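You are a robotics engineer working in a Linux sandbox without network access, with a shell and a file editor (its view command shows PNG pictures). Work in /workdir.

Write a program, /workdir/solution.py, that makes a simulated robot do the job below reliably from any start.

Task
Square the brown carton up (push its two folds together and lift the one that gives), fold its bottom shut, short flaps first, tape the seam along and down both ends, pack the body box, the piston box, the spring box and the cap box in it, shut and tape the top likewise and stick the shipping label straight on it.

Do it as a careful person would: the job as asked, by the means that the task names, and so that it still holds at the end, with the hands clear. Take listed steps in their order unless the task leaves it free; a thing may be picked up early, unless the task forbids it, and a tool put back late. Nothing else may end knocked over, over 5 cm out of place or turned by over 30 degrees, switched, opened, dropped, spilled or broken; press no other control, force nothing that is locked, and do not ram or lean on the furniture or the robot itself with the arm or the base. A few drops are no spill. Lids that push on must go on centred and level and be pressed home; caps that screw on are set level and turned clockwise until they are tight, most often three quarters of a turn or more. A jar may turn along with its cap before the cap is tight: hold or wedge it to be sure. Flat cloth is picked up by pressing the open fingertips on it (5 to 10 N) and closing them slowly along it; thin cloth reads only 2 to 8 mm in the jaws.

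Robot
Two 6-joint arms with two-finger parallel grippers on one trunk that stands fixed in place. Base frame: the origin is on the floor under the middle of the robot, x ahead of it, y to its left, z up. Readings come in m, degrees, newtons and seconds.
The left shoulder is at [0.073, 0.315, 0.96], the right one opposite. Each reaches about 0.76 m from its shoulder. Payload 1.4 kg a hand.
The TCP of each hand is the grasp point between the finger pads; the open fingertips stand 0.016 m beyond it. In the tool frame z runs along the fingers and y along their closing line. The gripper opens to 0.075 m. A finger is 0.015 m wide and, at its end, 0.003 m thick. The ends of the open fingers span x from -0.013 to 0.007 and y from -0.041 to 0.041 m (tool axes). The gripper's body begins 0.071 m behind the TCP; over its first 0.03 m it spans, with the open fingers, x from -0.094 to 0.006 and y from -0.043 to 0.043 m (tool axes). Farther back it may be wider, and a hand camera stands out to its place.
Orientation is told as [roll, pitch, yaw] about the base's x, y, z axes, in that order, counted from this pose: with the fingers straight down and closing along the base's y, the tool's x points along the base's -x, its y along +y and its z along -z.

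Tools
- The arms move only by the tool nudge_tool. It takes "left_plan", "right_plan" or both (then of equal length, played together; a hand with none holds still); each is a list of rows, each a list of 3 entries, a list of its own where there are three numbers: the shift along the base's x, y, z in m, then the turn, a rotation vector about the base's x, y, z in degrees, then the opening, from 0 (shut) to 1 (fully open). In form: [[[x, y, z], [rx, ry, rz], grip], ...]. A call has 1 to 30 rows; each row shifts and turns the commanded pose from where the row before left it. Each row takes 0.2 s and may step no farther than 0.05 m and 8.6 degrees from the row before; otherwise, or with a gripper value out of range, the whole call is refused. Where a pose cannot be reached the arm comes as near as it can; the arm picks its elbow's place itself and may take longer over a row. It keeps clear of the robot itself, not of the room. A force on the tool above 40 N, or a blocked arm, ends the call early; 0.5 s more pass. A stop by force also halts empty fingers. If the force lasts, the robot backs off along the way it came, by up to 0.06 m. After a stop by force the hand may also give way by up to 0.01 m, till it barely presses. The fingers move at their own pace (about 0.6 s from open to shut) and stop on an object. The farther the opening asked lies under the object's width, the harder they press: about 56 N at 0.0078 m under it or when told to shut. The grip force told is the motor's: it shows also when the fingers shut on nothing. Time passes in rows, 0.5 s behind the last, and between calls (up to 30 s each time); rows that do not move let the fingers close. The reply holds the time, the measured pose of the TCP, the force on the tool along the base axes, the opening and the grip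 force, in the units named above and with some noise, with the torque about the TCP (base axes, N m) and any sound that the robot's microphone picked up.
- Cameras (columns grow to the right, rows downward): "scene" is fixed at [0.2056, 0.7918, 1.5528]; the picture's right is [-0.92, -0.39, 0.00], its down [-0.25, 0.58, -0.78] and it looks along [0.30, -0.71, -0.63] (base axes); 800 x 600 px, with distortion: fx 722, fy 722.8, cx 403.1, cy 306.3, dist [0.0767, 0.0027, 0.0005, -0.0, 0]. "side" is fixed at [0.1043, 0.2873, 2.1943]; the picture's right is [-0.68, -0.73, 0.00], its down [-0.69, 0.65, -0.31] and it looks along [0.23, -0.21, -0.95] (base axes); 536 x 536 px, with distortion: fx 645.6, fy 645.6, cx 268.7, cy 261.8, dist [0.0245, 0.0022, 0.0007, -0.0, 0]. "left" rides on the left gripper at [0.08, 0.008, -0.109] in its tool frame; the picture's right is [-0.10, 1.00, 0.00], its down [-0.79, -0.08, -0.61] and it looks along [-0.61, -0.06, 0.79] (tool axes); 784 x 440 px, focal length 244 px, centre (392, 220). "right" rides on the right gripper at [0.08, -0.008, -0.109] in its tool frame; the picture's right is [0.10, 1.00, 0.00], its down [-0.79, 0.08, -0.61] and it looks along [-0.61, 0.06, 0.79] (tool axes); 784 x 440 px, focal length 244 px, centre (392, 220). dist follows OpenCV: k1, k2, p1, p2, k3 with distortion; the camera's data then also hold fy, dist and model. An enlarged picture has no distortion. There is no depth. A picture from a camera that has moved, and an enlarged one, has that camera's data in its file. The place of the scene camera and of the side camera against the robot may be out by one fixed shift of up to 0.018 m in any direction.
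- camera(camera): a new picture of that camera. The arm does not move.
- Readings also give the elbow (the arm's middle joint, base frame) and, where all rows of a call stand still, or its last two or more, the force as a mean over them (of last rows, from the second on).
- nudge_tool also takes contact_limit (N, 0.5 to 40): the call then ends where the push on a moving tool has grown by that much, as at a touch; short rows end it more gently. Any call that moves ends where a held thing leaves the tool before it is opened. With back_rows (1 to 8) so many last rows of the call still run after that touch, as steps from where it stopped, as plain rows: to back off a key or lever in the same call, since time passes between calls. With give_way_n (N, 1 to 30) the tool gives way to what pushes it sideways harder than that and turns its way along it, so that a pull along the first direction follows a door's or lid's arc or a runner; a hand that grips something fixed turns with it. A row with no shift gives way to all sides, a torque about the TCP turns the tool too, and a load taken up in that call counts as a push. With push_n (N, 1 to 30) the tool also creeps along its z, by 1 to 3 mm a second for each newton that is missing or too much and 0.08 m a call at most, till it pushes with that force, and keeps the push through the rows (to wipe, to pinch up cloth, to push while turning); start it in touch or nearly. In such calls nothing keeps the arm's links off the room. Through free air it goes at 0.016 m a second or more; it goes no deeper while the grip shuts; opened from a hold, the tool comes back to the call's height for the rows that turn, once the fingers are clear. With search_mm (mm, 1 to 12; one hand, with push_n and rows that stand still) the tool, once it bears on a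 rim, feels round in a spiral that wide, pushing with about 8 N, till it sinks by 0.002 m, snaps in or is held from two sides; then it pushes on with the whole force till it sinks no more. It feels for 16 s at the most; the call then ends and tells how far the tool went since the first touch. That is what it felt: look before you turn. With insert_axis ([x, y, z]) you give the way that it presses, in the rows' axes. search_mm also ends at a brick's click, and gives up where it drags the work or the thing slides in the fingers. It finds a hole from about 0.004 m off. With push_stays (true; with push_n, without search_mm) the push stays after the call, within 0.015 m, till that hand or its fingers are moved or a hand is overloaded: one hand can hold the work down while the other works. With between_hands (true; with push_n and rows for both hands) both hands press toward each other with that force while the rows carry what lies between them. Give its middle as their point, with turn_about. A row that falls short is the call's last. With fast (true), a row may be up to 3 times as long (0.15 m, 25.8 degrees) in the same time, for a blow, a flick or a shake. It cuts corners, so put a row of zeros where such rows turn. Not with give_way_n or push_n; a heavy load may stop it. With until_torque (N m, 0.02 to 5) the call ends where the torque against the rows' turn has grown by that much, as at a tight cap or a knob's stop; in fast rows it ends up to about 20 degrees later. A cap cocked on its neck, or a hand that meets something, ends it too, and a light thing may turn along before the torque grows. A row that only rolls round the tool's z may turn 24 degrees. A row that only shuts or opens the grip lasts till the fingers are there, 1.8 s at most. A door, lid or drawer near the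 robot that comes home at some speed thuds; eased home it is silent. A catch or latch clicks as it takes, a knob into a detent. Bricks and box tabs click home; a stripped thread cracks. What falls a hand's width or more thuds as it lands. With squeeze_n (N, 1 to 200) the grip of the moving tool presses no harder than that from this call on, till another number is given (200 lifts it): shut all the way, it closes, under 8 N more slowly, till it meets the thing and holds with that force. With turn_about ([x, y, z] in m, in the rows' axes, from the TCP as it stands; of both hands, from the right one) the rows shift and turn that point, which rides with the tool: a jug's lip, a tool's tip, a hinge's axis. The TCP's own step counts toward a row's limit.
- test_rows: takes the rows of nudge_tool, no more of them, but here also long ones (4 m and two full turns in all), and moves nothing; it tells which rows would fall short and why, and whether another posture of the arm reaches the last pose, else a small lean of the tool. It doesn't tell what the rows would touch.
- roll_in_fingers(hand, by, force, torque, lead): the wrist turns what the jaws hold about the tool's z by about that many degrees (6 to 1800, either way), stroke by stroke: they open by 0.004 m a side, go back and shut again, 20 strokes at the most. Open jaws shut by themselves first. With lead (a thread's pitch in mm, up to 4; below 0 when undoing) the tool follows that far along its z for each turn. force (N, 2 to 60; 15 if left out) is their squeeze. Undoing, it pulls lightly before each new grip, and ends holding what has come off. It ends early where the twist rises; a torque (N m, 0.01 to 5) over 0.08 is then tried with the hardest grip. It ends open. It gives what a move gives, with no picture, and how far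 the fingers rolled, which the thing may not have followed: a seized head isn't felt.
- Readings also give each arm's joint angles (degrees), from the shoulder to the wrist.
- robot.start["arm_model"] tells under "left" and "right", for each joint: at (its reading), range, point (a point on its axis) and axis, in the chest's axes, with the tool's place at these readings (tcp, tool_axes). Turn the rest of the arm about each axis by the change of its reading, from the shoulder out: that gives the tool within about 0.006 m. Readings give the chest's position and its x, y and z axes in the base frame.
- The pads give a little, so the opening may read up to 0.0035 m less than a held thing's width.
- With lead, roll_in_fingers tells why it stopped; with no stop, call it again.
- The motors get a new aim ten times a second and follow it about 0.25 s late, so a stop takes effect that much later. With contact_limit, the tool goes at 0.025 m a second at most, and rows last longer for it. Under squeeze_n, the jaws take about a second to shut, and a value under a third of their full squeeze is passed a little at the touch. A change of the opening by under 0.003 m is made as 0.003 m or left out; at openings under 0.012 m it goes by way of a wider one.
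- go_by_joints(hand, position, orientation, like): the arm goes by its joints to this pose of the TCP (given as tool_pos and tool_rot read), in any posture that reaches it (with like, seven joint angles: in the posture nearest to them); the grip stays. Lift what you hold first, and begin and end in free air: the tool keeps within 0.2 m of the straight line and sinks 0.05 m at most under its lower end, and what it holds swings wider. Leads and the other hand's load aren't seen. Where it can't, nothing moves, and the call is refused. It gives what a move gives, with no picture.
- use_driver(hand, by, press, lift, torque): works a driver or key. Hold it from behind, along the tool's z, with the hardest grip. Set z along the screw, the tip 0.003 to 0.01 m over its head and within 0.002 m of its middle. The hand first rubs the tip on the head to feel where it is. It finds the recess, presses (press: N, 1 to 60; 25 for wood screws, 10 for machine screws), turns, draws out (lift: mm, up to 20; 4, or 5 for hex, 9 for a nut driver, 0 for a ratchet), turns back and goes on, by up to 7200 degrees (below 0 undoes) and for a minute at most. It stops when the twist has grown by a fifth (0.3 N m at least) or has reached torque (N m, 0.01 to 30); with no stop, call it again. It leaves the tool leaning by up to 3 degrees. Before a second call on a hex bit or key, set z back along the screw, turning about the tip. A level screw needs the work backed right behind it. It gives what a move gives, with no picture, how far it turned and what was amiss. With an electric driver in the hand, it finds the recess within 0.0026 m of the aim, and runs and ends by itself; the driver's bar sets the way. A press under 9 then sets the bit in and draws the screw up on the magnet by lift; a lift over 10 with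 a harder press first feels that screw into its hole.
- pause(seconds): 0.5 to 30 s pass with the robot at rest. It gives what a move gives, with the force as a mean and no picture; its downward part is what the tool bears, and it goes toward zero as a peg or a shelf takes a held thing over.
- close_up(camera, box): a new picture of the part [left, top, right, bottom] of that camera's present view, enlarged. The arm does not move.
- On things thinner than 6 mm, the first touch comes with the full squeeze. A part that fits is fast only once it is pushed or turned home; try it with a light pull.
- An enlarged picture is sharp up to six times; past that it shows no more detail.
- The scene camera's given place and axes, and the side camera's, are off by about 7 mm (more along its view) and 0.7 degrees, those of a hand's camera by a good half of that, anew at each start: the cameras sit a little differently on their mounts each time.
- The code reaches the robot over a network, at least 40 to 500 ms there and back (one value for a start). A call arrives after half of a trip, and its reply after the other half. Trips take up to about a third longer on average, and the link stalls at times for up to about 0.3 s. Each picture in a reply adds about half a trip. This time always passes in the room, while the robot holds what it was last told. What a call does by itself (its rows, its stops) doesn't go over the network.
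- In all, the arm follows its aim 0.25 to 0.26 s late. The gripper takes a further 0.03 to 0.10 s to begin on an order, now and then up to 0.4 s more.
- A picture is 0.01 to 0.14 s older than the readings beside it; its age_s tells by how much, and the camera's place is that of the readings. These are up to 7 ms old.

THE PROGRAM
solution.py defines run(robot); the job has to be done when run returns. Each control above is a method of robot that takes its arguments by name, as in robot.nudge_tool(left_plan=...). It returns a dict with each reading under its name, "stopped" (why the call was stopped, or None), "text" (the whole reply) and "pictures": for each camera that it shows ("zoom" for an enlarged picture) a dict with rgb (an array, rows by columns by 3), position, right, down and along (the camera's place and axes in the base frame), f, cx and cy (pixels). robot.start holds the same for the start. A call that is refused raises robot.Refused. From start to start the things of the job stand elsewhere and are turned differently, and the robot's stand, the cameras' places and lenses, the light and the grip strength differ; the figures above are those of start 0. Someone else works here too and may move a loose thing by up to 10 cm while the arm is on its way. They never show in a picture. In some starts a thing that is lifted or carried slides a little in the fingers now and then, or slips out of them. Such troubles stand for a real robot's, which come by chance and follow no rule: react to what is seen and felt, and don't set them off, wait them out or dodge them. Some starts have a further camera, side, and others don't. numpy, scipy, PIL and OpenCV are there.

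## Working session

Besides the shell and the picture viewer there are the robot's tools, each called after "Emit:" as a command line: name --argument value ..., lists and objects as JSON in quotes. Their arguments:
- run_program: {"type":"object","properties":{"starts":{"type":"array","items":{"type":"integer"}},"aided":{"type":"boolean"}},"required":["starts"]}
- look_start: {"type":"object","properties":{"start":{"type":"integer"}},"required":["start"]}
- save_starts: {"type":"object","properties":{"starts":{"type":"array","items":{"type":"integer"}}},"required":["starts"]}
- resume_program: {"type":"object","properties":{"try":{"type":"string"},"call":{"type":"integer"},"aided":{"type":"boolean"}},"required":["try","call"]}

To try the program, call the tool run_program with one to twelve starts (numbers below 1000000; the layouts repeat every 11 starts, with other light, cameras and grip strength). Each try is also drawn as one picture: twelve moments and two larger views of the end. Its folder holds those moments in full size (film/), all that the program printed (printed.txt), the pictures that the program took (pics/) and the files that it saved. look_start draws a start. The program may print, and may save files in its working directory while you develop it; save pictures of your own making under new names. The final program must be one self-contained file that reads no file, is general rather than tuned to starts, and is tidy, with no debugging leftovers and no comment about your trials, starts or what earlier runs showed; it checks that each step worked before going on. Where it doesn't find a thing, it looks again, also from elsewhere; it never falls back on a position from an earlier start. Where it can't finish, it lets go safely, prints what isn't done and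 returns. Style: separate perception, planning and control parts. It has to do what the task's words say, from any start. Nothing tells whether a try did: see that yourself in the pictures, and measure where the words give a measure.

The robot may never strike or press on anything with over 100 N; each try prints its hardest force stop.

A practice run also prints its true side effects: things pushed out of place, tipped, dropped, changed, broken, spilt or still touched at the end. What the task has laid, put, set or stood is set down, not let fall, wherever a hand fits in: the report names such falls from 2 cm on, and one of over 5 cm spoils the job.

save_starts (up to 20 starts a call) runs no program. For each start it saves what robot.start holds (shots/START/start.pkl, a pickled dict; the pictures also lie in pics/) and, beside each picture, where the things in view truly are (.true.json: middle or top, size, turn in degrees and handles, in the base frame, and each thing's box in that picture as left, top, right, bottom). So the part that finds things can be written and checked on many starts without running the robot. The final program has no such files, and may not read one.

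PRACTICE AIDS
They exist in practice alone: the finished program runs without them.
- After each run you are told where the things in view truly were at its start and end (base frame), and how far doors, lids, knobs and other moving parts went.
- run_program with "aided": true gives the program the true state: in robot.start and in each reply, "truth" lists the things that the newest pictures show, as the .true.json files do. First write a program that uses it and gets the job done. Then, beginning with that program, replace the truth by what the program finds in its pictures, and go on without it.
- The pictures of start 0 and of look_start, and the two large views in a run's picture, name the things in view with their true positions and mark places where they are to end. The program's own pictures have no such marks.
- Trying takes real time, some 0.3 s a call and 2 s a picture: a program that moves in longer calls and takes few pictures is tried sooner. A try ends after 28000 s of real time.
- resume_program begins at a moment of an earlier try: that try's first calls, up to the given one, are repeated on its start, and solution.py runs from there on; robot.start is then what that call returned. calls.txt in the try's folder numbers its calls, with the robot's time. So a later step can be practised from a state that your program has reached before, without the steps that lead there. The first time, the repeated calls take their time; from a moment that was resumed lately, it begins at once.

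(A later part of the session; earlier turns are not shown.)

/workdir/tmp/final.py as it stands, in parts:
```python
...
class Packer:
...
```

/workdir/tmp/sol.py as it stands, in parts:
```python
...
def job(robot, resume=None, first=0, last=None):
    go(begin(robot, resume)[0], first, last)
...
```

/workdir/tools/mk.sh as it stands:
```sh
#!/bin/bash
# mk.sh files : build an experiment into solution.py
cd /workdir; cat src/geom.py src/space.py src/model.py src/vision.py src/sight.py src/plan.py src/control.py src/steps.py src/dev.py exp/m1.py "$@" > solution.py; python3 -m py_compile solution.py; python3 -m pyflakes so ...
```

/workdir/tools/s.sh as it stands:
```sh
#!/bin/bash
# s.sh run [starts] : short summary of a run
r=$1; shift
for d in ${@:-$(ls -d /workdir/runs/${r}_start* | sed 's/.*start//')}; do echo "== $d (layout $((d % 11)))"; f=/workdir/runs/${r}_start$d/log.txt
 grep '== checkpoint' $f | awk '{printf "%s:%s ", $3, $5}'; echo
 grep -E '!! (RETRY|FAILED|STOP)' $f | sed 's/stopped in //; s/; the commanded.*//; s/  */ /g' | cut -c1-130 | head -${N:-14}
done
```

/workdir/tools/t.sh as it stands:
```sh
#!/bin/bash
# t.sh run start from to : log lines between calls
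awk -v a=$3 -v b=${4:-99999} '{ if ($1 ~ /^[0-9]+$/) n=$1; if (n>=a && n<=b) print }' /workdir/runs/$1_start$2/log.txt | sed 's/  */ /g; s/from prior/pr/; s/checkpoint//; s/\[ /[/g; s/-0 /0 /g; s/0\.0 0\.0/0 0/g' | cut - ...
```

View /workdir/tmp/ends.png

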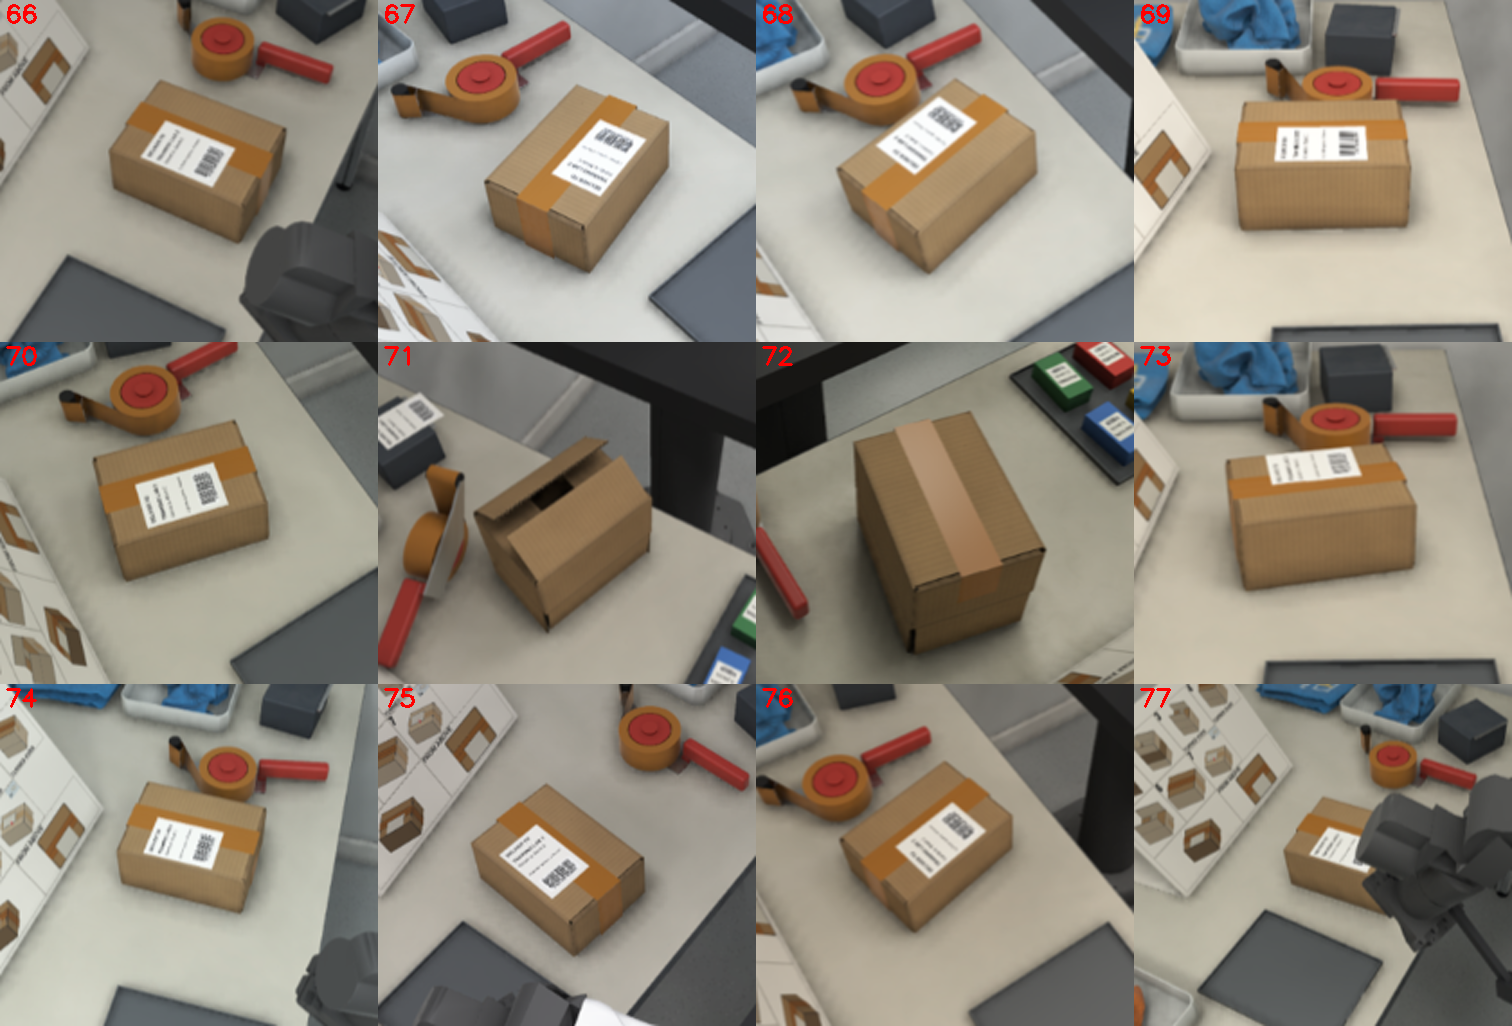

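```bash
cd /workdir && cat > exp/j5.py <<'E'
spy = lambda arms: None
Packer.look_label = Packer.watch = lambda *a: None
def run(robot):
    job(robot)
E
tools/mk.sh exp/j5.py; cat src/dev.py | head -136
```

```text
# ---- development helpers ----
from PIL import Image
import pickle, time, sys, os
np.set_printoptions(precision=3, suppress=True, linewidth=170)
_LOG = open('log.txt', 'w')
T = {}; FRESH = {}; GAUGE = [None]
DRY = os.getcwd().endswith('dry')
_N = [0]
def log(*a):
    print(*[round(x, 3) if isinstance(x, float) else x for x in a], file=_LOG, flush=True)
def truth(r):
    for D in (T, FRESH): D.update({t['name'].replace('brown carton ', ''): t for t in r.get('truth') or []})
class Counted:
    def __init__(self, robot, n=0):
        self._r = robot; self.start = robot.start; self.Refused = robot.Refused; _N[0] = n; truth(robot.start)
    def __getattr__(self, name):
        def call(**kw):
            r = getattr(self._r, name)(**kw); _N[0] += 1; truth(r); return r
        return call
def angles():
    t = T
    if 'brown carton' in t:
        log('      ', ' '.join('%s=%.0f' % (''.join(w[0] for w in n.replace('back', 'k').split()[:2]), t[n]['now']) for n in sorted(t, key=lambda n: n.split()[1:2]) if 'now' in t[n] and (abs(t[n]['now']) > 1.5) and n not in ('back wall', 'right wall')), '|', *[t['brown carton'][k] for k in ('centre', 'yaw', 'tilt')])
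QUIET = [False]; WORLD = []; GIVE = []; LAG = [0, {}]
def trace(arms, ways):
    r = arms.reading
    f = lambda v, k=1: ' '.join('%.0f' % (k * x) for x in v)
    out = []
    for h, way in ways.items():
        P, W = arms.pose(h), forward(h, way[-1][0])
        out.append('%s %s e %s/%s F %s w%.0f' % (h[0].upper(), f(P.p, 1000), f(P.p - W.p, 1000), f(rotvec(P.R @ W.R.T)), f(r[h + '_force']), 1000 * r[h + '_width']))
        g = max([x for x in GIVE if x[0] == h], key=lambda x: np.abs(x[1] + 1.25 * x[2]).max(), default=None)
        if g and np.abs(g[1]).max() > 8: out[-1] += ' g%d:%.0f%+.0f,%.0f' % (np.abs(g[1] + 1.25 * g[2]).argmax() + 1, g[1][np.abs(g[1] + 1.25 * g[2]).argmax()], 1.25 * g[2][np.abs(g[1] + 1.25 * g[2]).argmax()], 1000 * g[3])
        if LAG[1].get(h, 0) > 0.045: out[-1] += ' lag%.0f%s' % (1000 * LAG[1][h], '*' * LAG[0])
        m = min(inverse(h, forward(h, q))[1] for q, _ in way)
        if m < 2: log('   !! margin', _N[0], h, round(m, 1), way[-1][0].round())
    GIVE.clear()
    if not QUIET[0]: log(_N[0], sys._getframe(3).f_code.co_name[:8], 't%.0f' % r['clock'], ' | '.join(out))
    extra = [l[:150] for l in r['text'].split('\n') if l and not l.startswith(('left_', 'right_', 'chest', 'clock', 'left joints', 'right joints', 'stops so far'))]
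    if extra or r['stopped']:
        log('   !! STOP' if r['stopped'] else '   !', _N[0], (r['stopped'] or '')[:110], extra)
    n = len(next(iter(ways.values())))
    c = min(clearance(*[arm_spheres(h, ways[h][i][0] if h in ways else arms.joints(h), arms.shape(h)) for h in SIDE]) for i in range(n))
    if WORLD and WORLD[0].edge and sys._getframe(3).f_code.co_name not in ('steer', 'bend', 'push', 'lift_fold', 'pinch', 'carry_by_flap', 'fold_long_flaps', 'fold_short_flaps'):
        room = WORLD[0].room()
        for h, way in ways.items():
            g = min(room.gap(arm_spheres(h, q, arms.shape(h))[7:FINGERS.start]) for q, _ in way[-1:] + way[::3])
            if g < 0: log('   !! body', _N[0], sys._getframe(3).f_code.co_name, h, round(g, 3))
    if c < 0.02: log('   !! arms', _N[0], round(c, 3))
def seen(arms, reply):
    pass
_CAMS = {}
def project(pic, pts):
    d = np.atleast_2d(pts) - pic['position']; z = d @ pic['along']
    return np.c_[pic['cx'] + pic['f'] * (d @ pic['right']) / z, pic['cy'] + pic['f'] * (d @ pic['down']) / z]
def keep(arms, pic, name):
    Image.fromarray(pic['rgb']).save(name + '.png')
    pickle.dump({'pic': {k: v for k, v in pic.items() if k != 'rgb'}, 'state': {k: v for k, v in arms.reading.items() if k not in ('pictures', 'truth')}, 'truth': dict(T)}, open(name + '.pkl', 'wb'))
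def shot(arms, cam, name):
    pic = arms.picture(cam); keep(arms, pic, name); return pic
def zoom(arms, cam, point, radius, name):
    if cam not in _CAMS:
        _CAMS[cam] = (arms.robot.start.get('pictures') or {}).get(cam) or arms.picture(cam)
    pic = _CAMS[cam]
    u, v = project(pic, point)[0]
    s = radius * pic['f'] / np.linalg.norm(point - pic['position'])
    H, W = pic['rgb'].shape[:2]
    sx, sy = min(s * W / H, W / 2), min(s, H / 2)
    u, v = np.clip(u, sx, W - sx), np.clip(v, sy, H - sy)
    keep(arms, arms.picture(cam, [u - sx, v - sy, u + sx, v + sy]), name)
def _pack(v):
    if isinstance(v, Pose): return ('Pose', v.p, v.R)
    if isinstance(v, dict): return {k: _pack(x) for k, x in v.items()}
    if isinstance(v, (tuple, list)): return type(v)(_pack(x) for x in v)
    if type(v).__module__ not in ('builtins', 'numpy') and hasattr(v, '__dict__'): return ('Obj', type(v).__name__, _pack({k: x for k, x in vars(v).items() if k not in ('arms', 'matches', 'frames') and (k != 'world' or type(v).__name__ == 'Packer')}))
    return v
def _unpack(v):
    if isinstance(v, tuple) and len(v) == 3 and isinstance(v[0], str) and v[0] == 'Pose': return Pose(v[1], v[2])
    if isinstance(v, tuple) and len(v) == 3 and isinstance(v[0], str) and v[0] == 'Obj':
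        o = object.__new__(globals()[v[1]]); vars(o).update(_unpack(v[2])); return o
    if isinstance(v, dict): return {k: _unpack(x) for k, x in v.items()}
    if isinstance(v, (tuple, list)): return type(v)(_unpack(x) for x in v)
    return v
def checkpoint(name, arms, state):
    log('== checkpoint', name, 'call', _N[0])
    pickle.dump(_pack({'n': _N[0], 'arms': {k: v for k, v in vars(arms).items() if k not in ('robot', 'reading')}, 'state': state, 'gauge': GAUGE[0], 'T': dict(T)}), open('cp_%s.pkl' % name, 'wb'))
def restore(run, name, arms):
    S = _unpack(pickle.load(open(('/workdir/runs/%s/cp_%s.pkl' if 'start' in run else '/workdir/tmp/%s/cp_%s.pkl') % (run, name), 'rb')))
    GAUGE[0] = S['gauge']; vars(arms).update(S['arms']); _N[0] = S['n']
    if os.getcwd().endswith('dry'):
        arms.robot._r.P = dict(arms.order); arms.reading = arms.robot._r.reply()
    for k, v in S['T'].items(): T.setdefault(k, v)
    return S['state']

NAMES = {'carton': 'brown carton', 'gun': 'red tape gun', 'label': 'shipping label', 'tray': 'grey goods tray', **{k: k for k in GOODS}}
def gauge(P):
    things = P.world.things(); use = [k for k in things if NAMES[k] in T]
    if not use: return
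    a = np.array([things[k].p for k in use]); b = np.array([T[NAMES[k]]['centre'] for k in use]); b[:, 2] = a[:, 2]
    u, _, v = np.linalg.svd((b - b.mean(0))[:, :2].T @ (a - a.mean(0))[:, :2]); R = np.eye(3); R[:2, :2] = u @ v
    G = GAUGE[0] = Pose(b.mean(0) - R @ a.mean(0), R)
    log('   gauge', (1000 * (G * vec(.45, 0, 0) - (.45, 0, 0))).round(1), heading(R[:, 0]), dict(zip(use, (1000 * (G * a - b))[:, :2].round().tolist())), P.arms.offset)
def true_carton(F):
    opening = F['left wall']['now'] if 'left wall' in F else 180 - F['back wall']['now'] if 'back wall' in F else T.get('left wall', {'now': 2})['now']
    flaps = {(w, e): T[n]['now'] for w, e in FLAPS for n in ['%s %s flap' % (w, 'top' if e > 0 else 'bottom')] if n in T}
    a, b = [], []
    for k, box in carton_boxes(Pose(), opening, flaps).items():
        name = 'brown carton' if k == 'front' else k + ' wall' if isinstance(k, str) else '%s %s flap' % (k[0], 'top' if k[1] > 0 else 'bottom')
        if name in F: a.append(box.frame.p); b.append(F[name]['centre'])
    if len(a) < 3: return None, opening, flaps
    a, b = np.array(a), np.array(b)
    u, _, v = np.linalg.svd((b - b.mean(0)).T @ (a - a.mean(0))); R = u @ np.diag([1, 1, np.linalg.det(u @ v)]) @ v
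    return (GAUGE[0] or Pose()).inv() * Pose(b.mean(0) - R @ a.mean(0), R), opening, flaps
def flap_text(flaps, seen=None):
    return ' '.join('%s%s=%.0f%s' % (w.replace('back', 'k')[0], 'bt'[e > 0], v, '' if seen is None else '/%.0f' % seen.get((w, e), 0)) for (w, e), v in sorted(flaps.items(), key=lambda i: i[0][::-1]) if (abs(v) > 1.5 if seen is None else abs(v - seen.get((w, e), 0)) > 4))
def spy(arms):
    FRESH.clear(); arms.picture('side' if 'side' in _CAMS.setdefault('all', list(arms.robot.start.get('pictures') or ['side'])) else 'scene')
    if FRESH:
        C, opening, flaps = true_carton(FRESH)
        if C: log('   spy', C * BODY_MIDDLE, 'x', C.R[:, 0].round(2), 'y', C.R[:, 1].round(2), 'open %.0f' % opening, flap_text(flaps))
def judge(eyes, name, views, states, fits):
    support, pose, opening, flaps = max(fits, key=lambda f: f[0]); f = lambda v: ' '.join('%.1f' % x for x in v)
    mid = BODY_MIDDLE if name == 'carton' and opening > 50 else vec(0, 0, 0)
    text = '%s (%s) at %s h%.0f from prior %s %.1f' % ('/'.join('%.2f' % x[0] for x in fits), ''.join(v.camera[:2] for v in views), (pose * mid).round(3), heading(pose.R[:, np.abs(pose.R[2]).argmin() if name != 'carton' else 0 if abs(pose.R[2, 0]) < .7 else 1]), (1000 * (pose * mid - states[0][0] * mid))[:2].round(), states[0][0].gap(pose)[1])
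    C = None
    if name == 'carton' and FRESH:
        C, o, F = true_carton(FRESH); text += ' open %.0f/%.0f %s' % (o, opening, flap_text(F, flaps))
    elif NAMES[name] in FRESH:
        t = FRESH[NAMES[name]]; C = (GAUGE[0] or Pose()).inv() * Pose(t['centre'], rot(Z, t['yaw'])); text += ' tilt %s' % t['tilt']
        if name in GOODS and C.gap(pose)[1] > 90: C = C * Pose(R=rot(Z, 180))
    if C:
        e, r = 1000 * (pose * mid - C * mid), rotvec(pose.R @ C.R.T); text += ' ERR %s | %s' % (f(e), f(r))
        if np.linalg.norm(e) > 5 or np.linalg.norm(r) > 3.5: text += ' !!'
    log('   see', _N[0], name, text)
    pickle.dump(_pack({'name': name, 'states': states, 'world': eyes.world, 'true': C, 'truth': dict(FRESH), 'views': [(v.camera, v.call, v.pose, v.spheres, v.white) for v in views]}), open('see_%04d.pkl' % _N[0], 'wb'))
```

Emit:
run_program --starts '[68,69,71,72,73,74]' --aided true

```text
start 68: the program ran to its end; ended at 1498 s after 932 calls; force stops 0; side effects: none; picture: runs/076_start68/film.png
truly, at the start (base frame, m): brown carton middle [0.398, 0.115, 0.742], turned -84.0 degrees; body box middle [0.329, 0.384, 0.762], turned -89.0 degrees; brown carton inside top [0.356, 0.111, 0.818], turned -84.0 degrees; piston box middle [0.328, 0.296, 0.762], turned -94.0 degrees; spring box middle [0.451, 0.382, 0.762], turned -92.0 degrees; cap box middle [0.45, 0.294, 0.762], turned -88.0 degrees; shipping label middle [0.331, -0.387, 0.815], turned -80.0 degrees; brown carton back bottom flap middle [0.328, -0.043, 0.751], turned to 0.0 degrees (shut 90.0, open 0.0); grey goods tray middle [0.39, 0.339, 0.745], turned -91.0 degrees; brown carton back wall middle [0.414, -0.034, 0.751], turned to 178.0 degrees (shut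 90.0, open 0.0); brown carton front bottom flap middle [0.312, 0.106, 0.742], turned to 0.0 degrees (shut 90.0, open 0.0); brown carton left bottom flap middle [0.313, 0.137, 0.748], turned to 0.0 degrees (shut 90.0, open 0.0); brown carton left wall middle [0.395, 0.145, 0.748], turned to 2.0 degrees (shut 90.0, open 0.0); brown carton back top flap middle [0.499, -0.024, 0.751], turned to 0.0 degrees (shut 90.0, open 0.0); brown carton left top flap middle [0.477, 0.154, 0.748], turned to 0.0 degrees (shut 90.0, open 0.0); red tape gun middle [0.423, -0.217, 0.769], turned 1.0 degrees
truly, at the end (base frame, m): brown carton middle [0.476, -0.07, 0.79], turned -167.0 degrees; shipping label middle [0.463, -0.028, 0.84], turned -77.0 degrees; label feeder middle [0.357, -0.382, 0.777], turned -80.0 degrees; grey goods tray middle [0.39, 0.339, 0.745], turned -91.0 degrees; red tape gun middle [0.42, -0.22, 0.769], turned 0.0 degrees; brown carton back wall middle [0.441, 0.079, 0.79], turned to 90.2 degrees (shut 90.0, open 0.0); brown carton back top flap middle [0.45, 0.042, 0.838], turned to 90.0 degrees (shut 90.0, open 0.0); blue t-shirt middle [0.602, -0.469, 0.78], its own corners (two of the hem, then the upper outer ends) [[0.647, -0.528, 0.745], [0.598, -0.492, 0.745], [0.609, -0.37, 0.745], [0.685, -0.507, 0.745]], the middle of its top edge [0.595, -0.444, 0.801], 17% lying open; brown carton right top flap middle [0.392, -0.011, 0.834], turned to 89.8 degrees (shut 90.0, open 0.0); brown carton front top flap middle [0.468, -0.033, 0.838], turned to 90.1 degrees (shut 90.0, open 0.0); brown carton right wall middle [0.355, -0.02, 0.79], turned to 89.8 degrees (shut 90.0, open 0.0); shirt basket middle [0.6, -0.465, 0.765], turned -90.0 degrees
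truly, parts that move: brown carton back bottom flap turns from 90 (shut) to 0 (open) degrees: 0 at the start, -7.5 to 90.3 on the way, 90 at the end; brown carton back wall turns from 90 (shut) to 0 (open) degrees: 178 at the start, 45 to 178 on the way, 90.2 at the end; brown carton front bottom flap turns from 90 (shut) to 0 (open) degrees: 0 at the start, -2.5 to 90.3 on the way, 90 at the end; brown carton left bottom flap turns from 90 (shut) to 0 (open) degrees: 0 at the start, 0 to 143.3 on the way, 89.7 at the end; brown carton left wall turns from 90 (shut) to 0 (open) degrees: 2 at the start, 2 to 135 on the way, 89.8 at the end; brown carton back top flap turns from 90 (shut) to 0 (open) degrees: 0 at the start, -2.5 to 90.3 on the way, 90 at the end; brown carton left top flap turns from 90 (shut) to 0 (open) degrees: 0 at the start, -5.3 to 133.1 on the way, 89.8 at the end; brown carton front top flap turns from 90 (shut) to 0 (open) degrees: 0 at the start, -0.3 to 90.3 on the way, 90.1 at the end
Trying again: an arm was stopped

start 69: the program ran to its end; ended at 1601 s after 931 calls; force stops 0; side effects: none; picture: runs/076_start69/film.png
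truly, at the start (base frame, m): brown carton middle [0.42, 0.167, 0.742], turned -78.0 degrees; body box middle [0.387, 0.437, 0.762], turned -88.0 degrees; brown carton inside top [0.379, 0.158, 0.818], turned -78.0 degrees; piston box middle [0.387, 0.349, 0.762], turned -93.0 degrees; spring box middle [0.509, 0.437, 0.762], turned -91.0 degrees; cap box middle [0.509, 0.349, 0.762], turned -87.0 degrees; shipping label middle [0.422, -0.337, 0.815], turned -97.0 degrees; brown carton back bottom flap middle [0.367, 0.002, 0.751], turned to 0.0 degrees (shut 90.0, open 0.0); brown carton front bottom flap middle [0.336, 0.149, 0.742], turned to 0.0 degrees (shut 90.0, open 0.0); brown carton left bottom flap middle [0.333, 0.179, 0.748], turned to 0.0 degrees (shut 90.0, open 0.0); brown carton back wall middle [0.451, 0.02, 0.751], turned to 178.0 degrees (shut 90.0, open 0.0); brown carton left wall middle [0.414, 0.196, 0.748], turned to 2.0 degrees (shut 90.0, open 0.0); brown carton back top flap middle [0.536, 0.038, 0.751], turned to 0.0 degrees (shut 90.0, open 0.0); red tape gun middle [0.461, -0.164, 0.769], turned -3.0 degrees; brown carton front top flap middle [0.504, 0.185, 0.742], turned to 0.0 degrees (shut 90.0, open 0.0); brown carton left top flap middle [0.494, 0.213, 0.748], turned to 0.0 degrees (shut 90.0, open 0.0)
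truly, at the end (base frame, m): brown carton middle [0.514, -0.034, 0.79], turned -179.0 degrees; shipping label middle [0.514, 0.077, 0.84], turned -89.0 degrees; label feeder middle [0.448, -0.34, 0.777], turned -97.0 degrees; grey goods tray middle [0.448, 0.393, 0.745], turned -90.0 degrees; red tape gun middle [0.466, -0.163, 0.769], turned -4.0 degrees; brown carton right top flap middle [0.444, 0.042, 0.834], turned to 89.7 degrees (shut 90.0, open 0.0); brown carton back top flap middle [0.513, 0.081, 0.838], turned to 90.0 degrees (shut 90.0, open 0.0); brown carton back wall middle [0.512, 0.12, 0.79], turned to 90.1 degrees (shut 90.0, open 0.0); brown carton right wall middle [0.406, 0.042, 0.79], turned to 89.9 degrees (shut 90.0, open 0.0); blue t-shirt middle [0.652, -0.419, 0.78], its own corners (two of the hem, then the upper outer ends) [[0.696, -0.478, 0.745], [0.648, -0.442, 0.745], [0.659, -0.32, 0.745], [0.735, -0.458, 0.745]], the middle of its top edge [0.645, -0.394, 0.801], 17% lying open
truly, parts that move: brown carton back bottom flap turns from 90 (shut) to 0 (open) degrees: 0 at the start, -7.7 to 90.3 on the way, 89.9 at the end; brown carton front bottom flap turns from 90 (shut) to 0 (open) degrees: 0 at the start, -2.4 to 90.3 on the way, 89.9 at the end; brown carton left bottom flap turns from 90 (shut) to 0 (open) degrees: 0 at the start, 0 to 143.3 on the way, 89.7 at the end; brown carton back wall turns from 90 (shut) to 0 (open) degrees: 178 at the start, 45 to 178 on the way, 90.1 at the end; brown carton left wall turns from 90 (shut) to 0 (open) degrees: 2 at the start, 2 to 135 on the way, 89.9 at the end; brown carton back top flap turns from 90 (shut) to 0 (open) degrees: 0 at the start, -1 to 90.3 on the way, 90 at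 the end; brown carton front top flap turns from 90 (shut) to 0 (open) degrees: 0 at the start, -0.8 to 90.3 on the way, 90 at the end; brown carton left top flap turns from 90 (shut) to 0 (open) degrees: 0 at the start, -5 to 131.6 on the way, 89.7 at the end

start 71: the program ran to its end; ended at 2153 s after 1216 calls; force stops 0; side effects: none; picture: runs/076_start71/film.png
truly, at the start (base frame, m): brown carton middle [0.545, 0.173, 0.742], turned -88.0 degrees; body box middle [0.437, 0.437, 0.762], turned -88.0 degrees; brown carton inside top [0.503, 0.172, 0.818], turned -88.0 degrees; piston box middle [0.437, 0.349, 0.762], turned -93.0 degrees; spring box middle [0.559, 0.437, 0.762], turned -91.0 degrees; cap box middle [0.559, 0.349, 0.762], turned -87.0 degrees; shipping label middle [0.433, -0.351, 0.815], turned -106.0 degrees; brown carton back bottom flap middle [0.464, 0.021, 0.751], turned to 0.0 degrees (shut 90.0, open 0.0); brown carton right bottom flap middle [0.468, -0.009, 0.744], turned to -0.0 degrees (shut 90.0, open 0.0); brown carton left bottom flap middle [0.462, 0.201, 0.748], turned to 0.0 degrees (shut 90.0, open 0.0); grey goods tray middle [0.498, 0.393, 0.745], turned -90.0 degrees; brown carton front bottom flap middle [0.459, 0.171, 0.742], turned to 0.0 degrees (shut 90.0, open 0.0); brown carton back wall middle [0.55, 0.023, 0.751], turned to 178.0 degrees (shut 90.0, open 0.0); brown carton left wall middle [0.544, 0.203, 0.748], turned to 2.0 degrees (shut 90.0, open 0.0); red tape gun middle [0.538, -0.175, 0.769], turned -2.0 degrees; brown carton left top flap middle [0.627, 0.206, 0.748], turned to 0.0 degrees (shut 90.0, open 0.0)
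truly, at the end (base frame, m): brown carton middle [0.566, -0.049, 0.79], turned -172.0 degrees; shipping label middle [0.553, 0.06, 0.84], turned -82.0 degrees; label feeder middle [0.458, -0.358, 0.777], turned -106.0 degrees; grey goods tray middle [0.498, 0.393, 0.745], turned -90.0 degrees; red tape gun middle [0.536, -0.176, 0.769], turned 0.0 degrees; brown carton back wall middle [0.545, 0.103, 0.79], turned to 90.1 degrees (shut 90.0, open 0.0); brown carton back top flap middle [0.55, 0.065, 0.838], turned to 90.0 degrees (shut 90.0, open 0.0); brown carton right top flap middle [0.487, 0.018, 0.834], turned to 89.7 degrees (shut 90.0, open 0.0); brown carton right wall middle [0.45, 0.013, 0.79], turned to 89.9 degrees (shut 90.0, open 0.0)
truly, parts that move: brown carton back bottom flap turns from 90 (shut) to 0 (open) degrees: 0 at the start, -6.8 to 90.3 on the way, 89.9 at the end; brown carton right bottom flap turns from 90 (shut) to 0 (open) degrees: -0 at the start, -0 to 140 on the way, 89.7 at the end; brown carton left bottom flap turns from 90 (shut) to 0 (open) degrees: 0 at the start, 0 to 144.3 on the way, 89.7 at the end; brown carton front bottom flap turns from 90 (shut) to 0 (open) degrees: 0 at the start, -2.1 to 90.3 on the way, 89.9 at the end; brown carton back wall turns from 90 (shut) to 0 (open) degrees: 178 at the start, 45 to 178 on the way, 90.1 at the end; brown carton left wall turns from 90 (shut) to 0 (open) degrees: 2 at the start, 2 to 135 on the way, 89.9 at the end; brown carton left top flap turns from 90 (shut) to 0 (open) degrees: 0 at the start, -4.9 to 131.9 on the way, 89.7 at the end; brown carton front top flap turns from 90 (shut) to 0 (open) degrees: 0 at the start, -0.7 to 90.3 on the way, 90 at the end
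Trying again: the carton does not stay square
Trying again: the carton does not stay square
Trying again: an arm was stopped

start 72: the program ran to its end; ended at 1598 s after 937 calls; force stops 0; side effects: none; picture: runs/076_start72/film.png
truly, at the start (base frame, m): brown carton middle [0.403, 0.165, 0.742], turned -90.0 degrees; body box middle [0.337, 0.437, 0.762], turned -88.0 degrees; brown carton inside top [0.361, 0.165, 0.818], turned -90.0 degrees; piston box middle [0.337, 0.349, 0.762], turned -93.0 degrees; spring box middle [0.459, 0.437, 0.762], turned -91.0 degrees; cap box middle [0.459, 0.349, 0.762], turned -87.0 degrees; shipping label middle [0.377, -0.33, 0.815], turned -90.0 degrees; brown carton back bottom flap middle [0.317, 0.015, 0.751], turned to 0.0 degrees (shut 90.0, open 0.0); brown carton right bottom flap middle [0.321, -0.015, 0.744], turned to -0.0 degrees (shut 90.0, open 0.0); brown carton back wall middle [0.403, 0.015, 0.751], turned to 178.0 degrees (shut 90.0, open 0.0); brown carton front bottom flap middle [0.317, 0.165, 0.742], turned to 0.0 degrees (shut 90.0, open 0.0); brown carton right wall middle [0.403, -0.015, 0.744], turned to 2.0 degrees (shut 90.0, open 0.0); brown carton left bottom flap middle [0.321, 0.195, 0.748], turned to 0.0 degrees (shut 90.0, open 0.0); brown carton left wall middle [0.403, 0.195, 0.748], turned to 2.0 degrees (shut 90.0, open 0.0); brown carton back top flap middle [0.49, 0.015, 0.751], turned to 0.0 degrees (shut 90.0, open 0.0); brown carton right top flap middle [0.486, -0.015, 0.744], turned to -0.0 degrees (shut 90.0, open 0.0)
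truly, at the end (base frame, m): brown carton middle [0.512, 0.101, 0.79], turned -13.0 degrees; shipping label middle [0.488, -0.005, 0.84], turned -103.0 degrees; label feeder middle [0.403, -0.33, 0.777], turned -90.0 degrees; grey goods tray middle [0.398, 0.393, 0.745], turned -90.0 degrees; red tape gun middle [0.44, -0.183, 0.769], turned 0.0 degrees; brown carton left top flap middle [0.428, 0.042, 0.834], turned to 89.8 degrees (shut 90.0, open 0.0); brown carton left wall middle [0.391, 0.051, 0.79], turned to 89.5 degrees (shut 90.0, open 0.0); blue t-shirt middle [0.602, -0.419, 0.78], its own corners (two of the hem, then the upper outer ends) [[0.646, -0.478, 0.745], [0.598, -0.442, 0.745], [0.609, -0.32, 0.745], [0.685, -0.458, 0.745]], the middle of its top edge [0.595, -0.394, 0.801], 17% lying open; brown carton front top flap middle [0.503, 0.064, 0.838], turned to 90.1 degrees (shut 90.0, open 0.0); shirt basket middle [0.6, -0.415, 0.765], turned -90.0 degrees; brown carton back wall middle [0.478, -0.048, 0.79], turned to 90.5 degrees (shut 90.0, open 0.0); brown carton back top flap middle [0.487, -0.011, 0.838], turned to 89.9 degrees (shut 90.0, open 0.0)
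truly, parts that move: brown carton back bottom flap turns from 90 (shut) to 0 (open) degrees: 0 at the start, -7.1 to 90.3 on the way, 90 at the end; brown carton right bottom flap turns from 90 (shut) to 0 (open) degrees: -0 at the start, -0 to 137.5 on the way, 89.7 at the end; brown carton back wall turns from 90 (shut) to 0 (open) degrees: 178 at the start, 45 to 178 on the way, 90.5 at the end; brown carton front bottom flap turns from 90 (shut) to 0 (open) degrees: 0 at the start, -2.3 to 90.3 on the way, 90 at the end; brown carton right wall turns from 90 (shut) to 0 (open) degrees: 2 at the start, 2 to 135 on the way, 89.5 at the end; brown carton left bottom flap turns from 90 (shut) to 0 (open) degrees: 0 at the start, 0 to 144.6 on the way, 89.7 at the end; brown carton left wall turns from 90 (shut) to 0 (open) degrees: 2 at the start, 2 to 124.8 on the way, 89.5 at the end; brown carton back top flap turns from 90 (shut) to 0 (open) degrees: 0 at the start, -2.8 to 90.3 on the way, 89.9 at the end

start 73: the program ran to its end; ended at 1544 s after 936 calls; force stops 0; side effects: none; picture: runs/076_start73/film.png
truly, at the start (base frame, m): brown carton middle [0.422, 0.057, 0.742], turned -72.0 degrees; body box middle [0.387, 0.341, 0.762], turned -89.0 degrees; brown carton inside top [0.382, 0.043, 0.818], turned -72.0 degrees; piston box middle [0.385, 0.253, 0.762], turned -94.0 degrees; spring box middle [0.509, 0.339, 0.762], turned -92.0 degrees; cap box middle [0.507, 0.251, 0.762], turned -88.0 degrees; shipping label middle [0.429, -0.471, 0.815], turned -83.0 degrees; label feeder middle [0.455, -0.467, 0.777], turned -83.0 degrees; red tape gun middle [0.457, -0.293, 0.769], turned -1.0 degrees; brown carton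 right bottom flap middle [0.4, -0.14, 0.744], turned to -0.0 degrees (shut 90.0, open 0.0); brown carton back bottom flap middle [0.387, -0.113, 0.751], turned to 0.0 degrees (shut 90.0, open 0.0); grey goods tray middle [0.447, 0.296, 0.745], turned -91.0 degrees; blue t-shirt middle [0.652, -0.519, 0.78], its own corners (two of the hem, then the upper outer ends) [[0.697, -0.578, 0.745], [0.648, -0.542, 0.745], [0.659, -0.42, 0.745], [0.735, -0.557, 0.745]], the middle of its top edge [0.645, -0.494, 0.801], 17% lying open; brown carton back wall middle [0.469, -0.086, 0.751], turned to 178.0 degrees (shut 90.0, open 0.0); shirt basket middle [0.65, -0.515, 0.765], turned -90.0 degrees; orange t-shirt middle [0.651, 0.541, 0.78], its own corners (two of the hem, then the upper outer ends) [[0.696, 0.482, 0.745], [0.648, 0.518, 0.745], [0.658, 0.64, 0.745], [0.735, 0.503, 0.745]], the middle of its top edge [0.645, 0.566, 0.801], 17% lying open
truly, at the end (base frame, m): brown carton middle [0.527, -0.097, 0.79], turned -170.0 degrees; shipping label middle [0.519, -0.055, 0.84], turned -81.0 degrees; label feeder middle [0.455, -0.467, 0.777], turned -83.0 degrees; red tape gun middle [0.456, -0.292, 0.769], turned -1.0 degrees; grey goods tray middle [0.447, 0.296, 0.745], turned -91.0 degrees; brown carton right top flap middle [0.446, -0.033, 0.834], turned to 89.8 degrees (shut 90.0, open 0.0); brown carton right wall middle [0.408, -0.039, 0.79], turned to 89.5 degrees (shut 90.0, open 0.0); brown carton front top flap middle [0.521, -0.06, 0.838], turned to 90.1 degrees (shut 90.0, open 0.0); brown carton back wall middle [0.501, 0.054, 0.79], turned to 90.5 degrees (shut 90.0, open 0.0); brown carton back top flap middle [0.507, 0.017, 0.838], turned to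 89.7 degrees (shut 90.0, open 0.0)
truly, parts that move: brown carton right bottom flap turns from 90 (shut) to 0 (open) degrees: -0 at the start, -0 to 138.6 on the way, 89.7 at the end; brown carton back bottom flap turns from 90 (shut) to 0 (open) degrees: 0 at the start, -6.9 to 90.3 on the way, 89.9 at the end; brown carton back wall turns from 90 (shut) to 0 (open) degrees: 178 at the start, 46.5 to 178 on the way, 90.5 at the end; brown carton left wall turns from 90 (shut) to 0 (open) degrees: 2 at the start, 2 to 133.5 on the way, 89.5 at the end; brown carton left bottom flap turns from 90 (shut) to 0 (open) degrees: 0 at the start, 0 to 143.8 on the way, 89.7 at the end; brown carton left top flap turns from 90 (shut) to 0 (open) degrees: 0 at the start, -5.1 to 133.1 on the way, 89.8 at the end; brown carton front bottom flap turns from 90 (shut) to 0 (open) degrees: 0 at the start, -3 to 90.3 on the way, 89.9 at the end; brown carton front top flap turns from 90 (shut) to 0 (open) degrees: 0 at the start, -1 to 90.3 on the way, 90.1 at the end

start 74: the program ran to its end; ended at 1429 s after 952 calls; force stops 0; side effects: none; picture: runs/076_start74/film.png
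truly, at the start (base frame, m): brown carton middle [0.455, 0.102, 0.742], turned -72.0 degrees; body box middle [0.437, 0.387, 0.762], turned -88.0 degrees; brown carton inside top [0.415, 0.089, 0.818], turned -72.0 degrees; piston box middle [0.437, 0.299, 0.762], turned -93.0 degrees; spring box middle [0.559, 0.387, 0.762], turned -91.0 degrees; cap box middle [0.559, 0.299, 0.762], turned -87.0 degrees; shipping label middle [0.435, -0.424, 0.815], turned -98.0 degrees; brown carton back bottom flap middle [0.418, -0.067, 0.751], turned to 0.0 degrees (shut 90.0, open 0.0); brown carton front bottom flap middle [0.373, 0.076, 0.742], turned to 0.0 degrees (shut 90.0, open 0.0); brown carton left bottom flap middle [0.368, 0.106, 0.748], turned to 0.0 degrees (shut 90.0, open 0.0); brown carton back wall middle [0.501, -0.041, 0.751], turned to 178.0 degrees (shut 90.0, open 0.0); brown carton left wall middle [0.446, 0.13, 0.748], turned to 2.0 degrees (shut 90.0, open 0.0); red tape gun middle [0.522, -0.212, 0.769], turned 10.0 degrees; brown carton back top flap middle [0.583, -0.015, 0.751], turned to 0.0 degrees (shut 90.0, open 0.0); brown carton front top flap middle [0.538, 0.128, 0.742], turned to 0.0 degrees (shut 90.0, open 0.0); brown carton left top flap middle [0.525, 0.155, 0.748], turned to 0.0 degrees (shut 90.0, open 0.0)
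truly, at the end (base frame, m): brown carton middle [0.568, 0.117, 0.79], turned 2.0 degrees; shipping label middle [0.571, 0.068, 0.841], turned -88.0 degrees; label feeder middle [0.46, -0.428, 0.777], turned -98.0 degrees; grey goods tray middle [0.498, 0.343, 0.745], turned -90.0 degrees; red tape gun middle [0.519, -0.214, 0.769], turned 10.0 degrees; brown carton left top flap middle [0.502, 0.038, 0.834], turned to 89.8 degrees (shut 90.0, open 0.0); brown carton front top flap middle [0.569, 0.079, 0.838], turned to 90.1 degrees (shut 90.0, open 0.0); brown carton left wall middle [0.463, 0.037, 0.79], turned to 89.7 degrees (shut 90.0, open 0.0)
truly, parts that move: brown carton back bottom flap turns from 90 (shut) to 0 (open) degrees: 0 at the start, -5.8 to 90.3 on the way, 89.9 at the end; brown carton front bottom flap turns from 90 (shut) to 0 (open) degrees: 0 at the start, -2.6 to 90.3 on the way, 89.9 at the end; brown carton left bottom flap turns from 90 (shut) to 0 (open) degrees: 0 at the start, 0 to 143.8 on the way, 89.7 at the end; brown carton back wall turns from 90 (shut) to 0 (open) degrees: 178 at the start, 45 to 178 on the way, 90.3 at the end; brown carton left wall turns from 90 (shut) to 0 (open) degrees: 2 at the start, 2 to 135 on the way, 89.7 at the end; brown carton back top flap turns from 90 (shut) to 0 (open) degrees: 0 at the start, -2.3 to 90.3 on the way, 89.7 at the end; brown carton front top flap turns from 90 (shut) to 0 (open) degrees: 0 at the start, -1 to 90.3 on the way, 90.1 at the end; brown carton left top flap turns from 90 (shut) to 0 (open) degrees: 0 at the start, -5.1 to 133.1 on the way, 89.8 at the end
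```

```bash
cd /workdir; tools/s.sh 076; grep -h "plan tip\|plan tape" runs/076_start72/log.txt; n=$(grep 'checkpoint bottom' runs/076_start72/log.txt | awk '{print $5}'); CUT=200 tools/t.sh 076 72 $n $((n+24))
```

```text
== 68 (layout 2)
survey:62 gun:112 blank:129 square:176 up:197 short-1:234 turned-1:253 long-1:308 bottom:362 over:385 placed:409 packed:639 short1:674 turned1:695 creased:716 long1:770 top:820 shifted:836 label:887 home:931 rest:932 
 !! STOP 516 row 3 (left hand): the held thing left the tool
!! RETRY 516 pack an arm was stopped
== 69 (layout 3)
survey:60 gun:105 blank:122 square:166 up:187 short-1:222 turned-1:242 long-1:299 bottom:354 over:377 placed:398 packed:629 short1:666 turned1:686 creased:705 long1:760 top:815 shifted:833 label:888 home:930 rest:931 
== 71 (layout 5)
survey:63 gun:108 blank:137 blank:229 blank:323 square:368 up:389 short-1:428 turned-1:449 long-1:507 bottom:565 over:588 placed:609 packed:884 short1:921 turned1:944 creased:965 long1:1022 top:1074 shifted:1092 label:1143 home:1215 rest:1216 
!! RETRY 199 square_up the carton does not stay square
!! RETRY 293 square_up the carton does not stay square
 !! STOP 1175 row 8 (right hand): the held thing left the tool
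!! RETRY 1175 move_gun an arm was stopped
== 72 (layout 6)
survey:61 gun:102 blank:119 square:164 up:183 short-1:220 turned-1:239 long-1:295 bottom:350 over:373 placed:394 packed:609 short1:646 turned1:666 creased:686 long1:739 top:788 shifted:839 label:894 home:936 rest:937 
== 73 (layout 7)
survey:61 gun:108 blank:125 square:169 up:191 short-1:229 turned-1:249 long-1:306 bottom:365 over:388 placed:411 packed:629 short1:667 turned1:689 creased:712 long1:767 top:821 shifted:839 label:890 home:935 rest:936 
 !! STOP 701 row 3 (left hand): the arm was blocked
== 74 (layout 8)
survey:62 gun:106 blank:135 square:178 up:197 short-1:236 turned-1:257 long-1:313 bottom:369 over:390 placed:409 packed:648 short1:687 turned1:706 creased:725 long1:778 top:837 shifted:855 label:908 home:951 rest:952 
   plan tape place [  0.48   0.   160.77  14.    21.3   54.    -0.01  78.39 -48.69 -67.57] 0.113
   plan tape [ 14.     1.09  54.    -0.01  80.   -46.57 -72.09] 0.196
   plan tip [ 53.79 -12.48 -44.91  -3.35  60.     0.07  15.59  -7.97   0.01   0.02  -5.92] 0.201
   plan tape place [  0.49   0.   154.87  14.    38.65  54.    -0.    80.   -53.98 -66.24] -0.091
   plan tape [ 14.     5.76  54.     0.    55.95 -47.99 -43.42] -0.491
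351 approach t660 L 410 127 929 e -4 1 -7/0 1 0 F -2 0 0 w75 | R 387 -64 941 e 0 1 -1/0 0 0 F 0 0 0 w75
 see 355 carton 0.91 (siscleri) at [0.482 0.006 0.864] h-17 pr [-0. -0.] 0.3 open 88/89 ERR 1.0 -2.9 0.9 | -0.1 -0.2 -0.4
356 move t664 L 409 110 919 e 1 0 -2/0 1 0 F 0 0 1 w75 | R 392 -48 927 e 0 1 -0/0 0 0 F 0 -2 0 w75
357 move t664 L 409 111 918 e 1 0 -3/0 0 0 F 0 0 -1 w75
358 move t665 L 407 110 920 e -2 0 -1/0 0 0 F 0 0 -1 w75
359 move t666 L 407 110 922 e -1 0 1/0 0 0 F -1 0 0 w75
360 move t668 L 406 103 921 e 0 0 0/0 0 0 F 1 3 -1 w75 | R 394 -41 926 e 0 0 -1/0 0 0 F 0 -3 0 w75
361 move t669 L 405 101 922 e -1 -1 1/0 0 0 F 3 8 0 w75 | R 396 -40 926 e 1 1 -1/0 0 0 F -4 -9 0 w75
362 move t672 L 406 106 943 e -3 -1 -3/0 0 0 F 3 7 -2 w75 | R 396 -37 953 e 1 0 1/0 -1 0 F -2 -8 0 w75
363 move t674 L 413 117 992 e -2 0 -4/1 0 0 F 2 6 -1 w75 | R 397 -25 1006 e 2 1 4/0 -1 0 F -2 -7 -1 w75
364 move t676 L 419 127 1008 e -3 0 -6/1 1 0 F 2 6 -2 w75 | R 397 -12 1030 e 3 1 8/1 -1 0 F -2 -7 1 w75
365 move t680 L 493 96 1012 e 3 -2 9/-1 -2 0 F 5 7 1 w75 | R 462 -40 1014 e 0 3 4/1 0 0 F -5 -8 0 w75
366 move t684 L 557 68 969 e 0 -1 5/0 0 0 F 1 6 1 w75 | R 527 -68 974 e -1 4 2/0 0 1 F -4 -7 -1 w75
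367 move t686 L 558 66 957 e 1 -2 1/0 0 0 F 3 7 2 w75 | R 529 -69 968 e 1 3 4/0 -1 1 F -2 -6 1 w75
368 move t688 L 561 78 962 e -1 -1 1/0 -1 0 F -3 -1 -1 w75 | R 523 -81 968 e 0 2 -1/0 0 0 F 1 0 1 w75
369 move t690 L 570 94 977 e 0 -1 0/0 0 0 F -2 0 0 w75 | R 516 -100 984 e 0 2 -0/0 -1 0 F 1 1 0 w75
 see 373 carton 0.80/0.36 (siscleri) at [0.533 0.007 0.849] h157 pr [3. 1.] 0.8 open 88/89 ERR 1.7 -2.1 -1.6 | -1.6 0.6 0.2
==  over call 373
 plan flap carry [0.001 -36.31 0.033 9.581 -0.005 -0.005 0.062 12.665] (180, 'right', 'left', 1) 1.19
```

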